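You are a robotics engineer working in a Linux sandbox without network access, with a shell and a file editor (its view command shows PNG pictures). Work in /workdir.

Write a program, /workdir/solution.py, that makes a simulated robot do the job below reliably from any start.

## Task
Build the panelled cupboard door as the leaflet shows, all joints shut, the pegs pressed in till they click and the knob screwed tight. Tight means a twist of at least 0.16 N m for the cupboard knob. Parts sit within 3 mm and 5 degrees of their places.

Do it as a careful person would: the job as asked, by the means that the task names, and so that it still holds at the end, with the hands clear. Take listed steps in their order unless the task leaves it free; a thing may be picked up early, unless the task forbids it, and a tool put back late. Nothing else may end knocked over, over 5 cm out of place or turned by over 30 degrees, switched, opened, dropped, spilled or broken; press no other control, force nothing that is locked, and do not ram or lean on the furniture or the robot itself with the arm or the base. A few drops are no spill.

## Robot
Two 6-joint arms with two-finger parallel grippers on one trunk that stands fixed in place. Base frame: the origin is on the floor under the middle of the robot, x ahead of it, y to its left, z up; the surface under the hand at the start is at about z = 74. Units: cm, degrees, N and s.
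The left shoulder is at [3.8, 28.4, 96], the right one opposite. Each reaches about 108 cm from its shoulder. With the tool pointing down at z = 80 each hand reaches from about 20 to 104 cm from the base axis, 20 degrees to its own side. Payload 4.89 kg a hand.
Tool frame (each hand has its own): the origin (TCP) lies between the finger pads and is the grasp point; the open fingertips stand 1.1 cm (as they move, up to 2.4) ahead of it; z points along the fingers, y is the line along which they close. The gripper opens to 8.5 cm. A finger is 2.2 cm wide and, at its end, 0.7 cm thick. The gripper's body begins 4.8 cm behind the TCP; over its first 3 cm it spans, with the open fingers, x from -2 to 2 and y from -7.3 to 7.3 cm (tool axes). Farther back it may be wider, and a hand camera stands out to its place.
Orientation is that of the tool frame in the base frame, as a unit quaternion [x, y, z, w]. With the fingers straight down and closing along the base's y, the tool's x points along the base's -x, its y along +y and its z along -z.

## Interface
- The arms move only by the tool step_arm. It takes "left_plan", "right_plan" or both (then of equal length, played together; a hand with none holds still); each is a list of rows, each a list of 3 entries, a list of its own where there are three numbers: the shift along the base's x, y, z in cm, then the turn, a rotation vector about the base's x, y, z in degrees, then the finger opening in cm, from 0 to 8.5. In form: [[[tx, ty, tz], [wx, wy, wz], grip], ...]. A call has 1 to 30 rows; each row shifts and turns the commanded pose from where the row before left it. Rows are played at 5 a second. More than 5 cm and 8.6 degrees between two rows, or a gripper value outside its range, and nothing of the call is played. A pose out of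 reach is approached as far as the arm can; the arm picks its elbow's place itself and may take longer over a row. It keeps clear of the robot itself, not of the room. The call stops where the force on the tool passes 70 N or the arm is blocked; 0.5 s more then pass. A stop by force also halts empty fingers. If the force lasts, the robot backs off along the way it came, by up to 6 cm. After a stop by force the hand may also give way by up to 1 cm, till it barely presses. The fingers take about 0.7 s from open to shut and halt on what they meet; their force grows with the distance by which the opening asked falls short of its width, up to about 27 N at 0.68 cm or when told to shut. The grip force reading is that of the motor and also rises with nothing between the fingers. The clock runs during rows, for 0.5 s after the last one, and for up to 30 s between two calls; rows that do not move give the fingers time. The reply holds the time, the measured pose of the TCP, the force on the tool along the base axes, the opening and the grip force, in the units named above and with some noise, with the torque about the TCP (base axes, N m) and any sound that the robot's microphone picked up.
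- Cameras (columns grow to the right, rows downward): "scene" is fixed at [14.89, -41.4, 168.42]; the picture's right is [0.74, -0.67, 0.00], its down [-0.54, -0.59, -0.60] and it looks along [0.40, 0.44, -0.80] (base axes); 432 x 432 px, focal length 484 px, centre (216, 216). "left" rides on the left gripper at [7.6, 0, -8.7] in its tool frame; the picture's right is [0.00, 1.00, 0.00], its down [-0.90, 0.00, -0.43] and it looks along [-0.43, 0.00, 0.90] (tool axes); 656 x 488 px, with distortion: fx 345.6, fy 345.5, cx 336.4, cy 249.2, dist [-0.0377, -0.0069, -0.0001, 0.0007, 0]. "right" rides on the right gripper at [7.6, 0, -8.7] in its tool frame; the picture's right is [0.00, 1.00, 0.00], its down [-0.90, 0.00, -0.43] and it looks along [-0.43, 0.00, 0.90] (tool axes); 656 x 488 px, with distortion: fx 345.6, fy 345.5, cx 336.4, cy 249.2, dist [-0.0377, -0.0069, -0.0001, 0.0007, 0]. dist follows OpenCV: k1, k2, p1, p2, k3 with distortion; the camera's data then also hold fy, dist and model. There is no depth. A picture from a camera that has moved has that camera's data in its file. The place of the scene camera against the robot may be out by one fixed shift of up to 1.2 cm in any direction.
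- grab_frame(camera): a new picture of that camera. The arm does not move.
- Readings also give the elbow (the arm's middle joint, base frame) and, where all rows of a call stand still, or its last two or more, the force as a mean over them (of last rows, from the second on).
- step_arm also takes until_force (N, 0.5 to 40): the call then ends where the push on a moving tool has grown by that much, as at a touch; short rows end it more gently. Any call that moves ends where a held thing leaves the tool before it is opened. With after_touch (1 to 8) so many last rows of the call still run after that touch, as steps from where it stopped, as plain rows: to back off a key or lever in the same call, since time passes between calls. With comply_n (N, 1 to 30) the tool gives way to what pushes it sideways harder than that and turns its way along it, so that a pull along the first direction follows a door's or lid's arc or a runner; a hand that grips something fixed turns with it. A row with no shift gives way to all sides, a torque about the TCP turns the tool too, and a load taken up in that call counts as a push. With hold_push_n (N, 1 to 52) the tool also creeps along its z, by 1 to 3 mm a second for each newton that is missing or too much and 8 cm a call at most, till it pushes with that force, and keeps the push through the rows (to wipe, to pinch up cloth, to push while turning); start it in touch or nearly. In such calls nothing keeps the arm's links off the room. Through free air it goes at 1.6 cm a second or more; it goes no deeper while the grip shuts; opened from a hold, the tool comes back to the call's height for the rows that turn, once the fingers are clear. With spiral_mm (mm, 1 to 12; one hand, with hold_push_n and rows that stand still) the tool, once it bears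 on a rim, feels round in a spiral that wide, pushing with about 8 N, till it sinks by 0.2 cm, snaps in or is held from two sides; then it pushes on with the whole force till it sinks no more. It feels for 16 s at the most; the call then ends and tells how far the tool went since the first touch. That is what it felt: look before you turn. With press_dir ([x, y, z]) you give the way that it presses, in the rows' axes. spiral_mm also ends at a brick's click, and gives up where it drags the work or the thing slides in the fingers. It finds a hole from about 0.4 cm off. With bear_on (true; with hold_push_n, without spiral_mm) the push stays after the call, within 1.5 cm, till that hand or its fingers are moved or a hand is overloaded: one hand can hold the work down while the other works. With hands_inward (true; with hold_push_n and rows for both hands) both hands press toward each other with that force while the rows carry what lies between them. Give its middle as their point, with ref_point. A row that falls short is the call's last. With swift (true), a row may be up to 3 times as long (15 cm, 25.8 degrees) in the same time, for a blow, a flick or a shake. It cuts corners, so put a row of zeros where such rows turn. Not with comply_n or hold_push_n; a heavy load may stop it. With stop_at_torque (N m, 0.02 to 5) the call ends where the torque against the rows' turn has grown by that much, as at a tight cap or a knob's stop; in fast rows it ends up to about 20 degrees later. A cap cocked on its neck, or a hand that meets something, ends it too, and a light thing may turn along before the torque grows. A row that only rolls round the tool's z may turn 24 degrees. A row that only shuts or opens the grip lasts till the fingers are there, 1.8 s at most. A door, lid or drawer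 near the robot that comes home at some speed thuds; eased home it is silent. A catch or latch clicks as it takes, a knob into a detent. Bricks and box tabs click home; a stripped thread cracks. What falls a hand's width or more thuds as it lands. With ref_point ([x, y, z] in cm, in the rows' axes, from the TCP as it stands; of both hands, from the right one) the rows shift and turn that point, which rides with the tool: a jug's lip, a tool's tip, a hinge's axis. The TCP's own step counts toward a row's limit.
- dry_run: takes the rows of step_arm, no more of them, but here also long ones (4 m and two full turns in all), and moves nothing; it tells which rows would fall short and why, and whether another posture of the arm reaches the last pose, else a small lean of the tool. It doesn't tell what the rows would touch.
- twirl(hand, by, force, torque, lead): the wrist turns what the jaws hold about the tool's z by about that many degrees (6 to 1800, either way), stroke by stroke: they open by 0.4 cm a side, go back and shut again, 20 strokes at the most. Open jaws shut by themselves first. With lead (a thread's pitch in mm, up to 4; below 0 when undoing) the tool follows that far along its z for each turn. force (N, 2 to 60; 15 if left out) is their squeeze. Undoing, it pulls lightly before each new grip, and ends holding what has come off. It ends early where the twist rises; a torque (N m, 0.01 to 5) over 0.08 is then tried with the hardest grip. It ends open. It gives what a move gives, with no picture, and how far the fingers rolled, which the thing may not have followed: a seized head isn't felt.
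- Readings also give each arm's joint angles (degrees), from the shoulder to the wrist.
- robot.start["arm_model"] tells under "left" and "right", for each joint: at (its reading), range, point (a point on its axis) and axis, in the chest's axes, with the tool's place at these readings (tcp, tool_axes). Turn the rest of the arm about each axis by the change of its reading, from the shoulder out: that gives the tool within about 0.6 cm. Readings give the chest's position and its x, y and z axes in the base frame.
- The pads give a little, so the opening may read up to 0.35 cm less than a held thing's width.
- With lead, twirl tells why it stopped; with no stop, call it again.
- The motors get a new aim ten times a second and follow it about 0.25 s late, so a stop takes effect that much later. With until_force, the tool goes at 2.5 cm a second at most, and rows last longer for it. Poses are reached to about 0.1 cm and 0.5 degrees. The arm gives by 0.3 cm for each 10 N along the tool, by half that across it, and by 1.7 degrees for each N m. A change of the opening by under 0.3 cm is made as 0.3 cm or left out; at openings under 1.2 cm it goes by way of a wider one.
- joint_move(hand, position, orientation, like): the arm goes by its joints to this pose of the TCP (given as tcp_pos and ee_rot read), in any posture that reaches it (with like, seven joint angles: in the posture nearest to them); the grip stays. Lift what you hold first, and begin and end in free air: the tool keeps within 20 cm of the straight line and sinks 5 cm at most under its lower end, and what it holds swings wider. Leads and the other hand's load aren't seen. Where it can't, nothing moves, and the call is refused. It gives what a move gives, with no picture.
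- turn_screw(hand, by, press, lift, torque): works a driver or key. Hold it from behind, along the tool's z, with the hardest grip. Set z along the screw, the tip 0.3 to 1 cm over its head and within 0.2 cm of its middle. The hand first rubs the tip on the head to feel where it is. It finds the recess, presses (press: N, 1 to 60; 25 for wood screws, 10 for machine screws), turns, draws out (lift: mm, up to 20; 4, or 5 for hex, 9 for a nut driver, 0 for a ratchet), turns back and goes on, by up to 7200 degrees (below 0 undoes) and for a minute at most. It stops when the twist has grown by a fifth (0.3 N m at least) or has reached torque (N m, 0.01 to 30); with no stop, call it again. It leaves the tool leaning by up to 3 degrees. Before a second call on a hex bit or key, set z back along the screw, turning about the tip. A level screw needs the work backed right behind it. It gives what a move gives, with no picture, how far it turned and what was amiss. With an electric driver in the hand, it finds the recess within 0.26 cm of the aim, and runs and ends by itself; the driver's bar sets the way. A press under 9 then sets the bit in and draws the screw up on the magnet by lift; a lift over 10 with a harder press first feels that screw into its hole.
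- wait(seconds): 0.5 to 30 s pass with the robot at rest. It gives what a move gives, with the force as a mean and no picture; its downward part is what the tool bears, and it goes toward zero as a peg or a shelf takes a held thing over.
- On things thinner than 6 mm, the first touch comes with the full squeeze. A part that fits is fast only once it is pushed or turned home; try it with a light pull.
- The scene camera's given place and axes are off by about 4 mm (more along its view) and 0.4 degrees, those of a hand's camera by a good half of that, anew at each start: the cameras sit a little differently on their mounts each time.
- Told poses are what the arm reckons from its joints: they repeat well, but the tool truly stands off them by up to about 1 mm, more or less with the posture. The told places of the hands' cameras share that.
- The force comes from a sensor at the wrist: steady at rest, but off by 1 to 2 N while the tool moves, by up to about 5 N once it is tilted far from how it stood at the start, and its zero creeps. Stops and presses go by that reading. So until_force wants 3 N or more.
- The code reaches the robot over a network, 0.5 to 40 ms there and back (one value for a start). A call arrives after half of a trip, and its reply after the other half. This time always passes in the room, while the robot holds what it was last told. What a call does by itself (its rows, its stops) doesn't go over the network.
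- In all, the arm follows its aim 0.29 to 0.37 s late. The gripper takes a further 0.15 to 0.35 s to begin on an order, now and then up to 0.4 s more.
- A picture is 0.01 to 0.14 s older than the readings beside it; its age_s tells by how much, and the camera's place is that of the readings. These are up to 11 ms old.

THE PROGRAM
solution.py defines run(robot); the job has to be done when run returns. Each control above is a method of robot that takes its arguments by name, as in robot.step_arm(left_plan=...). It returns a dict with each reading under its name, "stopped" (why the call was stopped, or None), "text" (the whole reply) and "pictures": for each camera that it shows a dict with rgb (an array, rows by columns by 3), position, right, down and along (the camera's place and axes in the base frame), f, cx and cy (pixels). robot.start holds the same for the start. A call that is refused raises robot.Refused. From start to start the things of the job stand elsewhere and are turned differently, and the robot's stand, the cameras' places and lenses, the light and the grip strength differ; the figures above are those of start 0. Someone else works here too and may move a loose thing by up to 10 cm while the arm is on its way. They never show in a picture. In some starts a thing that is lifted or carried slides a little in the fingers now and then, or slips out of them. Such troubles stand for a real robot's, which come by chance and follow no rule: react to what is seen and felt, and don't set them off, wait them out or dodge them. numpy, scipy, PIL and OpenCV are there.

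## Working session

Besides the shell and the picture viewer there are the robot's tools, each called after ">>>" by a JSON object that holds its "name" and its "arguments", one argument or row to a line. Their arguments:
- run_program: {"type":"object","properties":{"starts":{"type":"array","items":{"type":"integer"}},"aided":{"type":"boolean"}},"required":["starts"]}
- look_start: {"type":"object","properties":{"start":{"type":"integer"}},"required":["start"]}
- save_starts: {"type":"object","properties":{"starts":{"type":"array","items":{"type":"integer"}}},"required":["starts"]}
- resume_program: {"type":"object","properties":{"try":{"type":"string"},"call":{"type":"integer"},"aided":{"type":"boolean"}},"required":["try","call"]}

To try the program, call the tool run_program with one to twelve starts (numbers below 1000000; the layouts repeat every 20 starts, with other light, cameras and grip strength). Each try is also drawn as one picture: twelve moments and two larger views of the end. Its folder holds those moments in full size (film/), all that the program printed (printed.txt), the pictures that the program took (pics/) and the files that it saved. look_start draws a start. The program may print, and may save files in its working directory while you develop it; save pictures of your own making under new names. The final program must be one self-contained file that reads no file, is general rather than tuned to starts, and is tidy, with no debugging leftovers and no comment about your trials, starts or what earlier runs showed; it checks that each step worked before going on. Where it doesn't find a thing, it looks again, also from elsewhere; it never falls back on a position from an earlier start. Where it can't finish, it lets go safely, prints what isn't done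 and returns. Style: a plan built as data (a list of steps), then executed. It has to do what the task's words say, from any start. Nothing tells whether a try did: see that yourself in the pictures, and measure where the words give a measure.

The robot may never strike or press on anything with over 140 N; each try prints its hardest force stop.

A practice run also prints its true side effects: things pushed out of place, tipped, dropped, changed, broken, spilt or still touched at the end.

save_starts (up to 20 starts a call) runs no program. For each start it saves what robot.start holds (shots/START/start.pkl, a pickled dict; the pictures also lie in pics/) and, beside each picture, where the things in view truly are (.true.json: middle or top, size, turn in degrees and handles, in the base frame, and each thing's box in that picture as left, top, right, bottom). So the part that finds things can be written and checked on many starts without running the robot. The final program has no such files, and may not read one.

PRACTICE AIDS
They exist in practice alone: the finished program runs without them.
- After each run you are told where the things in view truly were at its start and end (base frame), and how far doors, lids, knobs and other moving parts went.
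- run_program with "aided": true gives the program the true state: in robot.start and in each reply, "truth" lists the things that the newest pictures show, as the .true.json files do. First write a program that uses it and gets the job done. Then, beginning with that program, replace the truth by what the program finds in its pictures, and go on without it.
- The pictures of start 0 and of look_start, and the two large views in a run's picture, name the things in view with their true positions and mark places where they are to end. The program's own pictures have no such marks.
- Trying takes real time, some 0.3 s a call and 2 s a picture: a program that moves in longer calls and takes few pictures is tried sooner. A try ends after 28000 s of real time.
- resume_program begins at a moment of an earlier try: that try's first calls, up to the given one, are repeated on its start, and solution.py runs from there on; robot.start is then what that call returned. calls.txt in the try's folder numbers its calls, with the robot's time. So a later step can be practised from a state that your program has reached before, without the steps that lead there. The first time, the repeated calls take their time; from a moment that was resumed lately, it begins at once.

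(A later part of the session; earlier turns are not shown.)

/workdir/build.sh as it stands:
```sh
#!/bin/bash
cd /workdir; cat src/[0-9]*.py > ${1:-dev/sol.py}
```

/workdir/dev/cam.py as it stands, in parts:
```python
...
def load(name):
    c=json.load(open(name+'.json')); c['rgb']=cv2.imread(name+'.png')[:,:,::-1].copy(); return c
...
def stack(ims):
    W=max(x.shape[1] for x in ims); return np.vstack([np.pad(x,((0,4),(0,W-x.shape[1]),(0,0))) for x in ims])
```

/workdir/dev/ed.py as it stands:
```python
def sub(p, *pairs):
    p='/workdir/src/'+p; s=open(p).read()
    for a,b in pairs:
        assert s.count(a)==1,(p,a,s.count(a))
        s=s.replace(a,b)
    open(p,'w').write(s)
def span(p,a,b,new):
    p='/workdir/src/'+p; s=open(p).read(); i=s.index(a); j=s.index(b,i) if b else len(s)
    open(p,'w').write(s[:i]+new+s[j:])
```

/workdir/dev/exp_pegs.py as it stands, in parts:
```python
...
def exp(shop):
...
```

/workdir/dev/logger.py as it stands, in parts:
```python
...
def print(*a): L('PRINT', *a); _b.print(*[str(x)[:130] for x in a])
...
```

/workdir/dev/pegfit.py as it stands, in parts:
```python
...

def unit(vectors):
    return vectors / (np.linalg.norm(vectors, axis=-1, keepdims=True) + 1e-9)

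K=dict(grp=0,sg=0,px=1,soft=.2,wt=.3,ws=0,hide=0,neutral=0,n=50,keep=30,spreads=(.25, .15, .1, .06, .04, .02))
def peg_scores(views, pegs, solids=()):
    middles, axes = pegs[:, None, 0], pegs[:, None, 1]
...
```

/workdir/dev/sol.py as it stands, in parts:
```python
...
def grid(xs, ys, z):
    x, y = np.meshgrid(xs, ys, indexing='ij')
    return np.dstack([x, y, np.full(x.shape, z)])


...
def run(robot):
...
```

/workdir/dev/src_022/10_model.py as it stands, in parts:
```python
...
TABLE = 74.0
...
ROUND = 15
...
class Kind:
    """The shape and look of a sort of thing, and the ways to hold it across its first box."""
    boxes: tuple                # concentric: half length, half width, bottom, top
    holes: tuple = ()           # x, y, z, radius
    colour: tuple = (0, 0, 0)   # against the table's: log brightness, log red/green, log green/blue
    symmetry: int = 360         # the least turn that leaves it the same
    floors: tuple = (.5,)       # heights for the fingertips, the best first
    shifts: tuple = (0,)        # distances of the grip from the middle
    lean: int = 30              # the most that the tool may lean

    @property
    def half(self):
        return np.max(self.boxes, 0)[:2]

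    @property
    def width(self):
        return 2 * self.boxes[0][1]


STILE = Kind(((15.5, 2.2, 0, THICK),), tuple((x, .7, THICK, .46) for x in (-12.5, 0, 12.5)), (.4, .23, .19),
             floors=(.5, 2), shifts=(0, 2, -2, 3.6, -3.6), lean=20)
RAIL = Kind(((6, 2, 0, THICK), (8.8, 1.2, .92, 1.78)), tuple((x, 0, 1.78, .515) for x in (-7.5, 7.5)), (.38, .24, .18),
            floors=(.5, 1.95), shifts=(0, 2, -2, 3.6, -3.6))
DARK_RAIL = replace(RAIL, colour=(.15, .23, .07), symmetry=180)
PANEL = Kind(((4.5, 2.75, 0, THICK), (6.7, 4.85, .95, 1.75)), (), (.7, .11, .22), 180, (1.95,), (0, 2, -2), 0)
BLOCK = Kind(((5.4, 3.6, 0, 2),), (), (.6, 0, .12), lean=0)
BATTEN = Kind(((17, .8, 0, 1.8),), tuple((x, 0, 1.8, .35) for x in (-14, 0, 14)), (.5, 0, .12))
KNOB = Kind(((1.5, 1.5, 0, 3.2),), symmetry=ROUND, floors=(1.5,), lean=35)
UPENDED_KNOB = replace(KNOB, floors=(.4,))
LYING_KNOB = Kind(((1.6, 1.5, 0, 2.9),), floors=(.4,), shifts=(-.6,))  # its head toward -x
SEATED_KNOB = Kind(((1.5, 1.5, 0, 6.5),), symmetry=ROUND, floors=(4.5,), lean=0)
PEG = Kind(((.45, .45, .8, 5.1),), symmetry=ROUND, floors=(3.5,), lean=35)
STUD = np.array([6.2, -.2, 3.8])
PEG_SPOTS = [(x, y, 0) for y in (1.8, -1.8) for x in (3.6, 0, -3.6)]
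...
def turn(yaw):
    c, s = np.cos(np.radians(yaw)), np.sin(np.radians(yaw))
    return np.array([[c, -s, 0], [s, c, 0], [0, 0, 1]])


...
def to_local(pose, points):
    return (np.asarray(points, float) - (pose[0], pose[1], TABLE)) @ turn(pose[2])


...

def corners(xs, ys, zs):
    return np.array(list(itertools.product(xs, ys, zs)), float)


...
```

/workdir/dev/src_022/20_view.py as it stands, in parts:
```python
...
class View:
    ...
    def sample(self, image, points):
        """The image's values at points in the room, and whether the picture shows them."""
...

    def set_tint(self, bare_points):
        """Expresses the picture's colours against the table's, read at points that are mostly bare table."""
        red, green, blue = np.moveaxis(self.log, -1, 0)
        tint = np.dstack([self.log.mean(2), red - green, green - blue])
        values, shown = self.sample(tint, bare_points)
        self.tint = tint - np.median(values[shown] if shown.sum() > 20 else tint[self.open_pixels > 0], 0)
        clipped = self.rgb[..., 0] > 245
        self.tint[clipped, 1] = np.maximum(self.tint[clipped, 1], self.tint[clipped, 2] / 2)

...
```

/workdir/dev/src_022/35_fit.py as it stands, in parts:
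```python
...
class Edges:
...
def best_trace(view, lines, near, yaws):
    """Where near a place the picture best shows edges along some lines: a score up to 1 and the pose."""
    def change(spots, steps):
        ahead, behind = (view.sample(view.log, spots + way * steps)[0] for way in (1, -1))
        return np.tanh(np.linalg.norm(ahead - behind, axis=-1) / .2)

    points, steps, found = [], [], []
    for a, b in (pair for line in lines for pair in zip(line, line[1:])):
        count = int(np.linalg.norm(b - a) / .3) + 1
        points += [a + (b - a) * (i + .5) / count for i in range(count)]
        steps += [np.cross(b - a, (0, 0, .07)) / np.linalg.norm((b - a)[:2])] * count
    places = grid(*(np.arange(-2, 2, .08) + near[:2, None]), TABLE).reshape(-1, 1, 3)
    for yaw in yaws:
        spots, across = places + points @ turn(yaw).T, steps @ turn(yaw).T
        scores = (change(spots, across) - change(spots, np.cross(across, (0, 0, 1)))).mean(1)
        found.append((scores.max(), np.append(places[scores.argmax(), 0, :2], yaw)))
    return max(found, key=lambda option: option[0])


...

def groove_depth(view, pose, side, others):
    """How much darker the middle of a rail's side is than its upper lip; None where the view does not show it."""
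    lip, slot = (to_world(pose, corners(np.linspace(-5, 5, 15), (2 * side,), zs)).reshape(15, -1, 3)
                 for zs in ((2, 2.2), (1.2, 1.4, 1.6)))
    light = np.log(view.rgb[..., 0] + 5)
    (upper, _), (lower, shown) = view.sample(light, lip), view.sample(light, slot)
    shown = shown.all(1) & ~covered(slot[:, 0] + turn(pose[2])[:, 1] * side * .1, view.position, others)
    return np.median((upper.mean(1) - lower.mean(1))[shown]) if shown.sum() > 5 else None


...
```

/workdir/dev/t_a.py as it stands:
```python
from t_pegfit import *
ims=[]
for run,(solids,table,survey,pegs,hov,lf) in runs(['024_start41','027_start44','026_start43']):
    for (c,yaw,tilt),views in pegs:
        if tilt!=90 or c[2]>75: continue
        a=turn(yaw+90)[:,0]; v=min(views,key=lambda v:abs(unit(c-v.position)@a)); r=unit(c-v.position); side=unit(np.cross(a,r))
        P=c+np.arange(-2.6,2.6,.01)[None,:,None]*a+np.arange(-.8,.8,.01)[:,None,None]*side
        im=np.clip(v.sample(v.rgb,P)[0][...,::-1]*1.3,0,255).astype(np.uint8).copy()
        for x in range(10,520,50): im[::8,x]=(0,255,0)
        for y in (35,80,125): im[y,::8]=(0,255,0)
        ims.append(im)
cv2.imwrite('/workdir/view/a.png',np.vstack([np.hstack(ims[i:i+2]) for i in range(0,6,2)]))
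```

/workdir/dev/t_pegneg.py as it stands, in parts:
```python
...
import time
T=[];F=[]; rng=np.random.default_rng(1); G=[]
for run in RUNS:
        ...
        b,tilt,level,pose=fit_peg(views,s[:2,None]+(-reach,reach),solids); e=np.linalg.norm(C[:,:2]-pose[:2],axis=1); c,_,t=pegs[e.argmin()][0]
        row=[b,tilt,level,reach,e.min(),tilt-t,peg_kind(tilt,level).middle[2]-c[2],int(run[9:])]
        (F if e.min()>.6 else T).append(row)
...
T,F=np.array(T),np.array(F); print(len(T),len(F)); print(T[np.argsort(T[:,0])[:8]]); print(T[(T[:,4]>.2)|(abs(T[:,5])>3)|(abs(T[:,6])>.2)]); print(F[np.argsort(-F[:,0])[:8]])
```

```bash
cd /workdir/dev && cat > e1.py <<'E'
from ed import *
M,F='10_model.py','35_fit.py'
sub(M,("""    lean: int = 30              # the most that the tool may lean
""","""    lean: int = 30              # the most that the tool may lean
    tilt: float = 0             # how far it has fallen over, head toward -x
"""),
("""        return 2 * self.boxes[0][1]

""","""        return 2 * self.boxes[0][1]

    @property
    def middle(self):
        return np.array([0, 0, TABLE + np.mean(self.boxes[0][2:])])


def peg_kind(tilt, level):
    \"\"\"A peg that has fallen over so far, with its lowest point on a level.\"\"\"
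    c, s = np.cos(np.radians(tilt)), np.sin(np.radians(tilt))
    rise = 2.15 * abs(c) + .45 * s
    return Kind(((2.15 * s + .45 * abs(c), .45, level, level + 2 * rise),), symmetry=360 if tilt else ROUND,
                floors=(level + rise + .55 * c - .35 * s,), shifts=(-1.2 * s,), lean=70 if tilt else 35, tilt=tilt)

"""),
("""UPENDED_KNOB = replace(KNOB, floors=(.4,))
LYING_KNOB = Kind(((1.6, 1.5, 0, 2.9),), floors=(.4,), shifts=(-.6,))  # its head toward -x
SEATED_KNOB = Kind(((1.5, 1.5, 0, 6.5),), symmetry=ROUND, floors=(4.5,), lean=0)
PEG = Kind(((.45, .45, .8, 5.1),), symmetry=ROUND, floors=(3.5,), lean=35)
""","""UPENDED_KNOB = replace(KNOB, floors=(.4,), tilt=180)
LYING_KNOB = Kind(((1.6, 1.5, 0, 2.9),), floors=(.4,), shifts=(-.6,), lean=70, tilt=90)
SEATED_KNOB = Kind(((1.5, 1.5, 3.3, 6.5),), symmetry=ROUND, floors=(4.5,), lean=0)
SOCKET = .8  # the level of a peg's tip in the block
PEG, STANDING_PEG, PRESSED_PEG = (peg_kind(0, level) for level in (SOCKET, 0, .35))
ENDWISE_PEG = Kind(((.45, 2.15, 0, .9),), symmetry=180, floors=(.1,), shifts=(0, .75, -.75), lean=0)
"""),
("""def corners(""","""def unit(vectors):
    return vectors / (np.linalg.norm(vectors, axis=-1, keepdims=True) + 1e-9)


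def corners("""))
sub(F,("""def groove_depth(""","""# A peg is (middle, axis from tip to head). Its outline has rows of (way along the axis, radius, direction in the
# picture), first for its two flanks, then for its head and its tapered tip.
PEG_OUTLINE = np.array([(along, .45, angle) for angle in (0, 180) for along in (-1.3, -.6, .1, .8, 1.5, 2)]
                       + [(2.15, .44, angle) for angle in (50, 90, 130)] + [(-2, .33, -20), (-2.15, .27, -90), (-2, .33, 200)])


def peg_edges(views, pegs):
    \"\"\"For each peg and each point of its outline, how sharply the views change across it, up to 1.\"\"\"
    middles, axes = pegs[:, None, 0], pegs[:, None, 1]
    along, radius, angle = PEG_OUTLINE.T[..., None]
    c, s = np.cos(np.radians(angle)), np.sin(np.radians(angle))
    total = count = 0
    for view in views:
        rays = middles - view.position
        pixel = np.linalg.norm(rays, axis=-1, keepdims=True) / view.focal[0]
        side = unit(np.cross(axes, rays))
        ahead, squash = np.cross(unit(rays), side), (axes * unit(rays)).sum(-1, keepdims=True) ** 2
        points = middles + axes * along + radius * (c * side + s * squash * ahead) / np.sqrt(c * c + s * s * squash + 1e-4)
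        across, onward = (view.change(points, way * pixel) for way in (c * side + s * ahead, c * ahead - s * side))
        shown = view.sample(view.red, points)[1]
        total, count = total + (across - .3 * onward) * shown, count + shown
    return total / (count + .3)


def peg_colour(views, points):
    tints, shown = map(np.array, zip(*(view.sample(view.tint, points) for view in views)))
    return (np.exp(-.5 * (((tints - (.55, .07, .2)) / (.45, .065, .085)) ** 2).sum(-1)) * shown).sum(0) / (shown.sum(0) + .3)


def peg_belief(views, pegs):
    \"\"\"For each peg, how well the weakest of its four sides shows, with a share for its colour.\"\"\"
    sides = [part.mean(1) for part in np.split(peg_edges(views, pegs), (6, 12, 15), 1)]
    return np.min(sides, 0) + peg_colour(views, pegs[:, :1] + pegs[:, 1:] * [[.3], [1], [1.7]]).mean(1) / 4


def tops(points, things, margin=0):
    \"\"\"For each box of the things and each point, the level of the box's top if it lies under the point, else 0.\"\"\"
    return np.array([top * (abs(to_local(pose, points)[:, :2]) < (x + margin, y + margin)).all(1)
                     for kind, pose in things for x, y, _, top in kind.boxes])


def resting_pegs(bounds, things):
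    \"\"\"Pegs that stand, lie or sit in a hole within bounds, on whatever is there; by attitude and place.\"\"\"
    feet = grid(*(np.arange(low, high, .25) for low, high in bounds), TABLE).reshape(-1, 3)
    feet[:, 2] += tops(feet, things).max(0)
    attitudes = [(2.15, (0, 0, 1)), (.95, (0, 0, 1))] + [(.45, turn(yaw)[:, 0]) for yaw in range(0, 180, 15)]
    return [np.stack([feet + (0, 0, height), 0 * feet + axis], 1) for height, axis in attitudes]


def likely_pegs(views, bounds, things, known):
    \"\"\"Yields the places that look most like a peg, the best first, away from the known places.\"\"\"
    pegs = np.vstack([row[peg_colour(views, row[:, 0]) > .15] for row in resting_pegs(bounds, things)])
    beliefs = np.concatenate([peg_belief(views, part) for part in np.array_split(pegs, len(pegs) // 5000 + 1)])
    for place in known:
        beliefs[np.linalg.norm(pegs[:, 0, :2] - place[:2], axis=1) < .8] = 0
    while len(pegs) and beliefs.max() > 0:
        place = pegs[beliefs.argmax(), 0] * (1, 1, 0)
        beliefs[np.linalg.norm(pegs[:, 0, :2] - place[:2], axis=1) < 2] = 0
        yield place


def fit_peg(views, bounds, things):
    \"\"\"The peg that close views show best about some bounds: the belief in it, its tilt, its level and its pose.\"\"\"
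    pegs, random = np.vstack(resting_pegs(bounds, things)), np.random.default_rng(0)
    for spread in (.25, .15, .1, .06, .04, .02):
        pegs = np.repeat(pegs[np.argsort(peg_edges(views, pegs).mean(1))[-30:]], 50, 0)
        pegs += random.normal(0, spread, pegs.shape) * [[1], [.5]]
        pegs[::2, 1] *= np.where(pegs[::2, 1, 2:] < .6, -1, 1)
        pegs[:, 1] = unit(pegs[:, 1])
    middle, axis = best = pegs[peg_edges(views, pegs).mean(1).argmax()]
    tilt = np.degrees(np.arccos(axis[2]))
    tilt = 0 if tilt < 6.5 else 90 if abs(tilt - 90) < 10 else tilt
    lowest = middle[2] - peg_kind(tilt, 0).middle[2]
    levels = np.append(tops(middle + np.outer((-1.5, 0, 1.5), axis), things, .6), SOCKET * (tilt < 45))
    level = levels[abs(levels - lowest).argmin()]
    belief = peg_belief(views, best[None])[0] - max(abs(level - lowest) - .3, 0) / 4
    return belief, tilt, level, np.append(middle[:2], np.degrees(np.arctan2(-axis[1], -axis[0])))


def groove_depth("""),
("""    def change(spots, steps):
        ahead, behind = (view.sample(view.log, spots + way * steps)[0] for way in (1, -1))
        return np.tanh(np.linalg.norm(ahead - behind, axis=-1) / .2)

""",""),
("(change(spots, across) - change(spots, np.cross(across, (0, 0, 1)))).mean(1)","(view.change(spots, across) - view.change(spots, np.cross(across, (0, 0, 1)))).mean(1)"))
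sub('20_view.py',("""    def set_tint(""","""    def change(self, points, steps):
        \"\"\"How much the colour differs between a step before and a step behind each point, up to 1.\"\"\"
        ahead, behind = (self.sample(self.log, points + way * steps)[0] for way in (1, -1))
        return np.tanh(np.linalg.norm(ahead - behind, axis=-1) / .2)

    def set_tint("""))
E
python3 e1.py && ../build.sh && OMP_NUM_THREADS=1 python3 t_pegneg.py
```

```text
023_start40 XXXnX.....nH.....n.nn...H 4 5s
024_start41 XXXXnnH....H...n...n..... 4 5s
025_start42 XXXHH.n.n...nn..n.n...n.n 4 6s
026_start43 XXX.HHnH...n..n....n..... 3 5s
027_start44 XXHnX.Xn.n..H....n.....n. 4 5s
028_start45 XXXHnnn.........n.X..n... 4 6s
029_start52 XXXHn..n..n.Hn.Hn.....n.n 3 5s
030_start58 XXXH..n.....HHn.......... 3 6s
73 39
[[ 0.48  0.    2.    1.2   0.02  0.   -0.05 58.  ]
 [ 0.5   0.    2.    1.5   0.03  0.   -0.05 58.  ]
 [ 0.5  18.11  0.8   1.2   0.01 -2.89  0.08 58.  ]
 [ 0.5  18.18  0.8   0.4   0.01 -2.82  0.08 58.  ]
 [ 0.57  0.    0.8   1.2   0.12  0.    0.05 41.  ]
 [ 0.57  0.    2.    1.2   0.11  0.    0.05 40.  ]
 [ 0.57  0.    0.8   0.4   0.12  0.    0.05 52.  ]
 [ 0.57  0.    2.    1.2   0.04  0.    0.05 44.  ]]
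[[ 0.89 90.    1.75  1.2   0.21  0.    0.   40.  ]]
[[  0.51  23.68   0.8    0.4    3.52  23.68   0.05  52.  ]
 [  0.51  10.29   0.8    0.4    3.87 -10.71   0.1   43.  ]
 [  0.5   11.11   0.8    0.4    3.84  11.11   0.1   44.  ]
 [  0.48  21.34   0.8    0.4    3.7   21.34   0.07  45.  ]
 [  0.47  10.32   0.8    0.4    3.83 -10.68   0.1   43.  ]
 [  0.46  11.84   0.8    0.4    3.78  11.84   0.1   40.  ]
 [  0.45  23.59   0.8    0.4    3.45  23.59   0.05  40.  ]
 [  0.44  10.33   0.8    0.4    3.44  10.33   0.1   58.  ]]
```

```bash
cd /workdir/dev && python3 - <<'E'
s=open('t_pegneg.py').read()
s=s.replace("T=[];F=[]","""_pb=sol.peg_belief; X=[]
def pb(views,pegs):
    if len(pegs)==1:
        sides=[part.mean(1) for part in np.split(peg_edges(views,pegs),(6,12,15),1)]
        X[:]=[*np.ravel(sides),*peg_colour(views,pegs[:,:1]+pegs[:,1:]*[[-.8],[-.2],[.5],[1.2],[1.9]])[0]]
    return _pb(views,pegs)
sol.peg_belief=pb
T=[];F=[]""").replace("row=[b,tilt,level,reach,e.min(),tilt-t,peg_kind(tilt,level).middle[2]-c[2],int(run[9:])]","row=[b,tilt,level,*X,int(run[9:])]")
s=s[:s.index("    t0=time")]+"""T,F=np.array(T),np.array(F); np.savez('/tmp/tf.npz',T=T,F=F); print(T[np.argsort(T[:,0])[:8]]); print(T[np.argsort(T[:,7:12].mean(1))[:3]]); print(F[np.argsort(-F[:,0])[:14]])"""
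open('t_a.py','w').write(s)
E
OMP_NUM_THREADS=1 python3 t_a.py; python3 - <<'E'
import numpy as np
d=np.load('/tmp/tf.npz'); T,F=d['T'],d['F']
for name,f in dict(a=lambda r:r[:,3:7].min(1)+r[:,7:12].mean(1)/2,b=lambda r:r[:,3:7].min(1)+r[:,7:12].mean(1)/3,c=lambda r:r[:,3:7].min(1)+r[:,7:12].min(1)/2,d=lambda r:r[:,3:7].min(1)*np.sqrt(r[:,7:12].mean(1)),e=lambda r:r[:,3:7].min(1)+np.minimum(r[:,7:12].mean(1),.5)).items():
    print(name,np.sort(f(T))[:6].round(2),np.sort(f(F))[-5:].round(2))
E
```

```text
[[ 0.48  0.    2.    0.69  0.62  0.78  0.32  0.6   0.62  0.62  0.58  0.86 58.  ]
 [ 0.5   0.    2.    0.69  0.62  0.78  0.33  0.59  0.61  0.62  0.58  0.87 58.  ]
 [ 0.5  18.11  0.8   0.68  0.66  0.66  0.31  0.62  0.63  0.66  0.73  0.5  58.  ]
 [ 0.5  18.18  0.8   0.68  0.66  0.66  0.31  0.62  0.63  0.66  0.73  0.48 58.  ]
 [ 0.57  0.    0.8   0.73  0.64  0.68  0.46  0.35  0.34  0.3   0.51  0.74 41.  ]
 [ 0.57  0.    2.    0.63  0.69  0.74  0.5   0.12  0.13  0.1   0.13  0.87 40.  ]
 [ 0.57  0.    0.8   0.6   0.71  0.73  0.48  0.19  0.2   0.2   0.27  0.78 52.  ]
 [ 0.57  0.    2.    0.55  0.59  0.55  0.4   0.62  0.63  0.63  0.69  0.85 44.  ]]
[[ 0.68  0.    2.    0.73  0.76  0.74  0.64  0.09  0.1   0.09  0.16  0.47 40.  ]
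 [ 0.57  0.    2.    0.63  0.69  0.74  0.5   0.12  0.13  0.1   0.13  0.87 40.  ]
 [ 0.61  0.    0.8   0.65  0.71  0.71  0.51  0.11  0.13  0.13  0.26  0.87 40.  ]]
[[ 0.51 23.68  0.8   0.47  0.48  0.46  0.52  0.    0.17  0.2   0.23  0.23 52.  ]
 [ 0.51 10.29  0.8   0.49  0.47  0.63  0.54  0.01  0.15  0.16  0.16  0.2  43.  ]
 [ 0.5  11.11  0.8   0.49  0.46  0.51  0.51  0.02  0.19  0.14  0.14  0.19 44.  ]
 [ 0.48 21.34  0.8   0.43  0.52  0.49  0.47  0.02  0.08  0.18  0.2   0.3  45.  ]
 [ 0.47 10.32  0.8   0.43  0.44  0.62  0.56  0.11  0.13  0.14  0.15  0.15 43.  ]
 [ 0.46 11.84  0.8   0.53  0.44  0.43  0.64  0.04  0.09  0.09  0.1   0.13 40.  ]
 [ 0.45 23.59  0.8   0.49  0.51  0.43  0.67  0.    0.07  0.07  0.09  0.1  40.  ]
 [ 0.44 10.33  0.8   0.49  0.39  0.47  0.47  0.    0.09  0.16  0.2   0.3  58.  ]
 [ 0.44 90.    0.    0.37  0.7   0.38  0.42  0.32  0.32  0.28  0.28  0.24 45.  ]
 [ 0.43 13.11  2.    0.45  0.44  0.45  0.68  0.18  0.24  0.23  0.29  0.16 52.  ]
 [ 0.4  26.96  2.    0.47  0.41  0.55  0.7   0.09  0.18  0.21  0.2   0.16 43.  ]
 [ 0.39 18.18  0.8   0.46  0.5   0.35  0.65  0.03  0.12  0.17  0.24  0.1  45.  ]
 [ 0.39 90.    0.    0.39  0.72  0.64  0.55  0.01  0.01  0.01  0.    0.   45.  ]
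 [ 0.39 29.42  0.8   0.44  0.48  0.35  0.49  0.01  0.19  0.19  0.15  0.09 41.  ]]
a [0.63 0.63 0.63 0.64 0.65 0.66] [0.52 0.53 0.54 0.54 0.55]
b [0.52 0.52 0.54 0.55 0.59 0.59] [0.48 0.5  0.51 0.51 0.51]
c [0.55 0.56 0.56 0.57 0.57 0.57] [0.47 0.47 0.49 0.5  0.52]
d [0.25 0.25 0.26 0.26 0.27 0.27] [0.17 0.17 0.19 0.2  0.2 ]
e [0.77 0.81 0.81 0.81 0.81 0.81] [0.62 0.66 0.66 0.66 0.66]
```

```bash
cd /workdir/dev && python3 - <<'E'
from ed import *
sub('35_fit.py',("""    \"\"\"For each peg, how well the weakest of its four sides shows, with a share for its colour.\"\"\"
    sides = [part.mean(1) for part in np.split(peg_edges(views, pegs), (6, 12, 15), 1)]
    return np.min(sides, 0) + peg_colour(views, pegs[:, :1] + pegs[:, 1:] * [[.3], [1], [1.7]]).mean(1) / 4
""","""    \"\"\"For each peg, how well its weakest side shows, with a share for its colour. The tip is often hidden.\"\"\"
    *sides, tip = (part.mean(1) for part in np.split(peg_edges(views, pegs), (6, 12, 15), 1))
    return np.min([*sides, tip + .15], 0) + peg_colour(views, pegs[:, :1] + pegs[:, 1:] * [[-.8], [.5], [1.9]]).mean(1) / 3
"""))
E
../build.sh; OMP_NUM_THREADS=1 python3 t_pegneg.py
```

```text
023_start40 XXX.Xn...H........H..nnn. 4 6s
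024_start41 XXXXH...Hnn.......nn..n.. 4 5s
025_start42 XXHnXn....n...Xn...Hn...n 4 6s
026_start43 XXXH...H.nHn...n...nn.... 3 5s
027_start44 XHXXn.......H.n.n.n..n... 4 5s
028_start45 XXH..XXn.n..........n.... 4 6s
029_start52 XXXHn.......Hn.H.n.n.n... 3 5s
030_start58 XXXH.H...n...H.n.....nn.. 3 6s
73 39
[[ 0.65  0.    0.8   1.2   0.16  0.    0.05 45.  ]
 [ 0.66  0.    0.8   0.4   0.17  0.    0.05 45.  ]
 [ 0.66 18.11  0.8   1.2   0.01 -2.89  0.08 58.  ]
 [ 0.66 18.18  0.8   0.4   0.01 -2.82  0.08 58.  ]
 [ 0.68  0.    0.8   0.4   0.11  0.    0.05 42.  ]
 [ 0.69 20.33  0.8   0.4   0.04 -0.67  0.07 43.  ]
 [ 0.69  0.    0.8   1.2   0.06  0.    0.05 45.  ]
 [ 0.69  0.    0.8   0.4   0.06  0.    0.05 45.  ]]
[[ 0.92 90.    1.75  1.2   0.21  0.    0.   40.  ]]
[[  0.51  10.29   0.8    0.4    3.87 -10.71   0.1   43.  ]
 [  0.51  23.68   0.8    0.4    3.52  23.68   0.05  52.  ]
 [  0.5   11.11   0.8    0.4    3.84  11.11   0.1   44.  ]
 [  0.49  21.34   0.8    0.4    3.7   21.34   0.07  45.  ]
 [  0.48  74.46   1.75   1.5    2.07 -15.54  -0.44  44.  ]
 [  0.48  10.32   0.8    0.4    3.83 -10.68   0.1   43.  ]
 [  0.47  90.     0.     1.5    5.63  90.    -2.45  45.  ]
 [  0.46  11.84   0.8    0.4    3.78  11.84   0.1   40.  ]]
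```

```bash
cd /workdir && ls && wc -l src/* && cat src/10_model.py src/20_view.py
```

```text
build.sh
data
dev
devbuild.sh
pics
runs
shots
solution.py
src
start0
view
  156 src/10_model.py
   81 src/20_view.py
   81 src/30_find.py
  320 src/35_fit.py
  124 src/40_arm.py
  200 src/50_bench.py
  294 src/60_handling.py
  246 src/70_steps.py
   52 src/80_run.py
 1554 total
"""Builds the panelled cupboard door against the batten on the table.

Units are cm, degrees and N, in the base frame. A flat pose is (x, y, yaw). Every part has its long side
along its own x and its groove, if it has just one, on its own +y side.
"""
import functools
import itertools
import re
from dataclasses import dataclass, replace

import cv2
import numpy as np
from scipy.optimize import least_squares
from scipy.spatial import ConvexHull
from scipy.spatial.transform import Rotation

TABLE = 74.0
THICK = 2.7
HOVER = 6.5
RELEASE = .5
ROUND = 15
SIDE = {'left': 1, 'right': -1}
STILL = (0, 0, 0), (0, 0, 0)


@dataclass(frozen=True, eq=False)
class Kind:
    """The shape and look of a sort of thing, and the ways to hold it across its first box."""
    boxes: tuple                # concentric: half length, half width, bottom, top
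    holes: tuple = ()           # x, y, z, radius
    colour: tuple = (0, 0, 0)   # against the table's: log brightness, log red/green, log green/blue
    symmetry: int = 360         # the least turn that leaves it the same
    floors: tuple = (.5,)       # heights for the fingertips, the best first
    shifts: tuple = (0,)        # distances of the grip from the middle
    lean: int = 30              # the most that the tool may lean
    tilt: float = 0             # how far it has fallen over, head toward -x

    @property
    def half(self):
        return np.max(self.boxes, 0)[:2]

    @property
    def width(self):
        return 2 * self.boxes[0][1]

    @property
    def middle(self):
        return np.array([0, 0, TABLE + np.mean(self.boxes[0][2:])])


def peg_kind(tilt, level):
    """A peg that has fallen over so far, with its lowest point on a level."""
    c, s = np.cos(np.radians(tilt)), np.sin(np.radians(tilt))
    rise = 2.15 * abs(c) + .45 * s
    return Kind(((2.15 * s + .45 * abs(c), .45, level, level + 2 * rise),), symmetry=360 if tilt else ROUND,
                floors=(level + rise + .55 * c - .35 * s,), shifts=(-1.2 * s,), lean=70 if tilt else 35, tilt=tilt)


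STILE = Kind(((15.5, 2.2, 0, THICK),), tuple((x, .7, THICK, .46) for x in (-12.5, 0, 12.5)), (.4, .23, .19),
             floors=(.5, 2), shifts=(0, 2, -2, 3.6, -3.6), lean=20)
RAIL = Kind(((6, 2, 0, THICK), (8.8, 1.2, .92, 1.78)), tuple((x, 0, 1.78, .515) for x in (-7.5, 7.5)), (.38, .24, .18),
            floors=(.5, 1.95), shifts=(0, 2, -2, 3.6, -3.6))
DARK_RAIL = replace(RAIL, colour=(.15, .23, .07), symmetry=180)
PANEL = Kind(((4.5, 2.75, 0, THICK), (6.7, 4.85, .95, 1.75)), (), (.7, .11, .22), 180, (1.95,), (0, 2, -2), 0)
BLOCK = Kind(((5.4, 3.6, 0, 2),), (), (.6, 0, .12), lean=0)
BATTEN = Kind(((17, .8, 0, 1.8),), tuple((x, 0, 1.8, .35) for x in (-14, 0, 14)), (.5, 0, .12))
KNOB = Kind(((1.5, 1.5, 0, 3.2),), symmetry=ROUND, floors=(1.5,), lean=35)
UPENDED_KNOB = replace(KNOB, floors=(.4,), tilt=180)
LYING_KNOB = Kind(((1.6, 1.5, 0, 2.9),), floors=(.4,), shifts=(-.6,), lean=70, tilt=90)
SEATED_KNOB = Kind(((1.5, 1.5, 3.3, 6.5),), symmetry=ROUND, floors=(4.5,), lean=0)
SOCKET = .8  # the level of a peg's tip in the block
PEG, STANDING_PEG, PRESSED_PEG = (peg_kind(0, level) for level in (SOCKET, 0, .35))
ENDWISE_PEG = Kind(((.45, 2.15, 0, .9),), symmetry=180, floors=(.1,), shifts=(0, .75, -.75), lean=0)
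STUD = np.array([6.2, -.2, 3.8])
PEG_SPOTS = [(x, y, 0) for y in (1.8, -1.8) for x in (3.6, 0, -3.6)]


@dataclass(frozen=True)
class Slot:
    """A part's place in the door, and the length of the lane along which it slides there. The door's origin
    lies on the batten's face, and its x points away from the robot."""
    name: str
    part: str
    place: tuple
    lane: float


SLOTS = (Slot('hinge stile', 'hinge stile', (-2.2, 0, 90), 2.5),
         Slot('left rail', 'end rail', (-10.4, 12.5, 180), 4),
         Slot('right rail', 'end rail', (-10.4, -12.5, 0), 4),
         Slot('middle rail', 'dark rail', (-10.4, 0, 0), 4),
         Slot('left panel', 'panel', (-10.4, 6.25, 0), 16),
         Slot('right panel', 'panel', (-10.4, -6.25, 0), 16),
         Slot('knob stile', 'knob stile', (-18.6, 0, -90), 5.5))


@dataclass(eq=False)
class Thing:
    """Lies at its place on the table, or at that place on its base; the place is None while it is not known."""
    name: str
    kind: Kind
    place: tuple = None
    base: 'Thing' = None
    slot: Slot = None
    groove_seen: bool = False

    @property
    def pose(self):
        if self.base is None:
            return self.place
        return None if self.base.pose is None else compose(self.base.pose, self.place)


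class Trouble(Exception):
    """A step did not work; the text says what was seen or felt."""


# ---------------------------------------------------------------- plane geometry

def wrap(angle, period=360):
    return (angle + period / 2) % period - period / 2


def turn(yaw):
    c, s = np.cos(np.radians(yaw)), np.sin(np.radians(yaw))
    return np.array([[c, -s, 0], [s, c, 0], [0, 0, 1]])


def to_world(pose, points):
    """Points given against a flat pose on the table, in the base frame."""
    return np.asarray(points, float) @ turn(pose[2]).T + (pose[0], pose[1], TABLE)


def to_local(pose, points):
    return (np.asarray(points, float) - (pose[0], pose[1], TABLE)) @ turn(pose[2])


def compose(pose, offset):
    return np.append(to_world(pose, (offset[0], offset[1], 0))[:2], wrap(pose[2] + offset[2]))


def relative(pose, other):
    return np.append(to_local(pose, (other[0], other[1], 0))[:2], wrap(other[2] - pose[2]))


def unit(vectors):
    return vectors / (np.linalg.norm(vectors, axis=-1, keepdims=True) + 1e-9)


def corners(xs, ys, zs):
    return np.array(list(itertools.product(xs, ys, zs)), float)


def fingertip(opening):
    """How far the fingertips stand ahead of the TCP."""
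    return 2.4 - .956 * (5.69 - np.sqrt(5.715 ** 2 - (opening / 2 - .52) ** 2))


# ---------------------------------------------------------------- pictures

CAMERA_AT = np.array([7.6, 0, -8.7])
CAMERA_AXES = np.array([[0, 1, 0], [-.903, 0, -.43], [-.43, 0, .903]])


class View:
    """A hand camera's picture, with the pixels that the gripper hides marked."""

    def __init__(self, picture, opening, mount):
        self.rgb = picture['rgb'].astype(np.float32)
        self.told = np.array(picture['position']), np.array([picture[k] for k in ('right', 'down', 'along')])
        self.focal = np.array([picture['f'], picture.get('fy', picture['f'])])
        self.centre = np.array([picture['cx'], picture['cy']])
        self.dist = picture.get('dist', (0,) * 5)
        self.set_mount(mount)
        self.open_pixels = self.gripper_mask(opening, mount)
        self.red = cv2.GaussianBlur(self.rgb[..., 0] - .4 * self.rgb[..., 2], (0, 0), .8)
        self.log = np.log(cv2.GaussianBlur(self.rgb, (0, 0), .9) + 1)
        self.tint = None

    def set_mount(self, mount):
        """Corrects the told place by a shift and a rotation vector in the camera's own axes."""
        position, axes = self.told
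        self.position = position + mount[:3] @ axes
        self.axes = Rotation.from_rotvec(mount[3:], degrees=True).as_matrix().T @ axes

    def lens(self, rays):
        x, y = np.moveaxis(rays[..., :2] / np.maximum(rays[..., 2:], 1e-3), -1, 0)
        k1, k2, p1, p2, k3 = self.dist
        r2 = np.minimum(x * x + y * y, 2)
        scale = 1 + r2 * (k1 + r2 * (k2 + r2 * k3))
        bent = np.stack([x * scale + 2 * p1 * x * y + p2 * (r2 + 2 * x * x),
                         y * scale + 2 * p2 * x * y + p1 * (r2 + 2 * y * y)], -1)
        return np.clip(bent * self.focal + self.centre, -5000, 5000)

    def project(self, points):
        return self.lens((points - self.position) @ self.axes.T)

    def gripper_mask(self, opening, mount):
        mask = np.full(self.rgb.shape[:2], 1, np.uint8)
        half, tip = opening / 2, fingertip(opening)
        finger = corners((-1.3, 1.3), (half - .15, half + 1.4), (tip - 4.5, tip + .2))
        links = np.vstack([corners((-2, 2), (half - .2, half + 2.6), (tip - 3.9,)), corners((-2, 2), (1.2, 8), (-6.2,))])
        palm = corners((-2, 2), (0, 5), (-7.5, -5.3))
        for body, side in itertools.product((finger, links, palm), (1, -1)):
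            rays = (body * (1, side, 1) - CAMERA_AT) @ CAMERA_AXES.T - mount[:3]
            cv2.fillConvexPoly(mask, cv2.convexHull(self.lens(rays).astype(np.int32)), 0)
        mask[:2] = mask[-2:] = mask[:, :2] = mask[:, -2:] = 0
        return mask

    def sample(self, image, points):
        """The image's values at points in the room, and whether the picture shows them."""
        shape, count = points.shape[:-1], points.size // 3
        uv = np.zeros((count // 512 + 1, 512, 2), np.float32)
        uv.reshape(-1, 2)[:count] = self.project(points.reshape(-1, 3))
        values = cv2.remap(image, uv, None, cv2.INTER_LINEAR, borderMode=cv2.BORDER_REPLICATE)
        shown = cv2.remap(self.open_pixels, uv, None, cv2.INTER_NEAREST).ravel()[:count] > 0
        return values.reshape(-1, *image.shape[2:])[:count].reshape(shape + image.shape[2:]), shown.reshape(shape)

    def change(self, points, steps):
        """How much the colour differs between a step before and a step behind each point, up to 1."""
        ahead, behind = (self.sample(self.log, points + way * steps)[0] for way in (1, -1))
        return np.tanh(np.linalg.norm(ahead - behind, axis=-1) / .2)

    def set_tint(self, bare_points):
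        """Expresses the picture's colours against the table's, read at points that are mostly bare table."""
        red, green, blue = np.moveaxis(self.log, -1, 0)
        tint = np.dstack([self.log.mean(2), red - green, green - blue])
        values, shown = self.sample(tint, bare_points)
        self.tint = tint - np.median(values[shown] if shown.sum() > 20 else tint[self.open_pixels > 0], 0)
        clipped = self.rgb[..., 0] > 245
        self.tint[clipped, 1] = np.maximum(self.tint[clipped, 1], self.tint[clipped, 2] / 2)

    def hide(self, points):
        """Marks what lies behind a convex thing as not shown."""
        ahead = points[(points - self.position) @ self.axes[2] > 2]
        if len(ahead) > 2:
            cv2.fillConvexPoly(self.open_pixels, cv2.convexHull(self.project(ahead).astype(np.int32)), 0)
```

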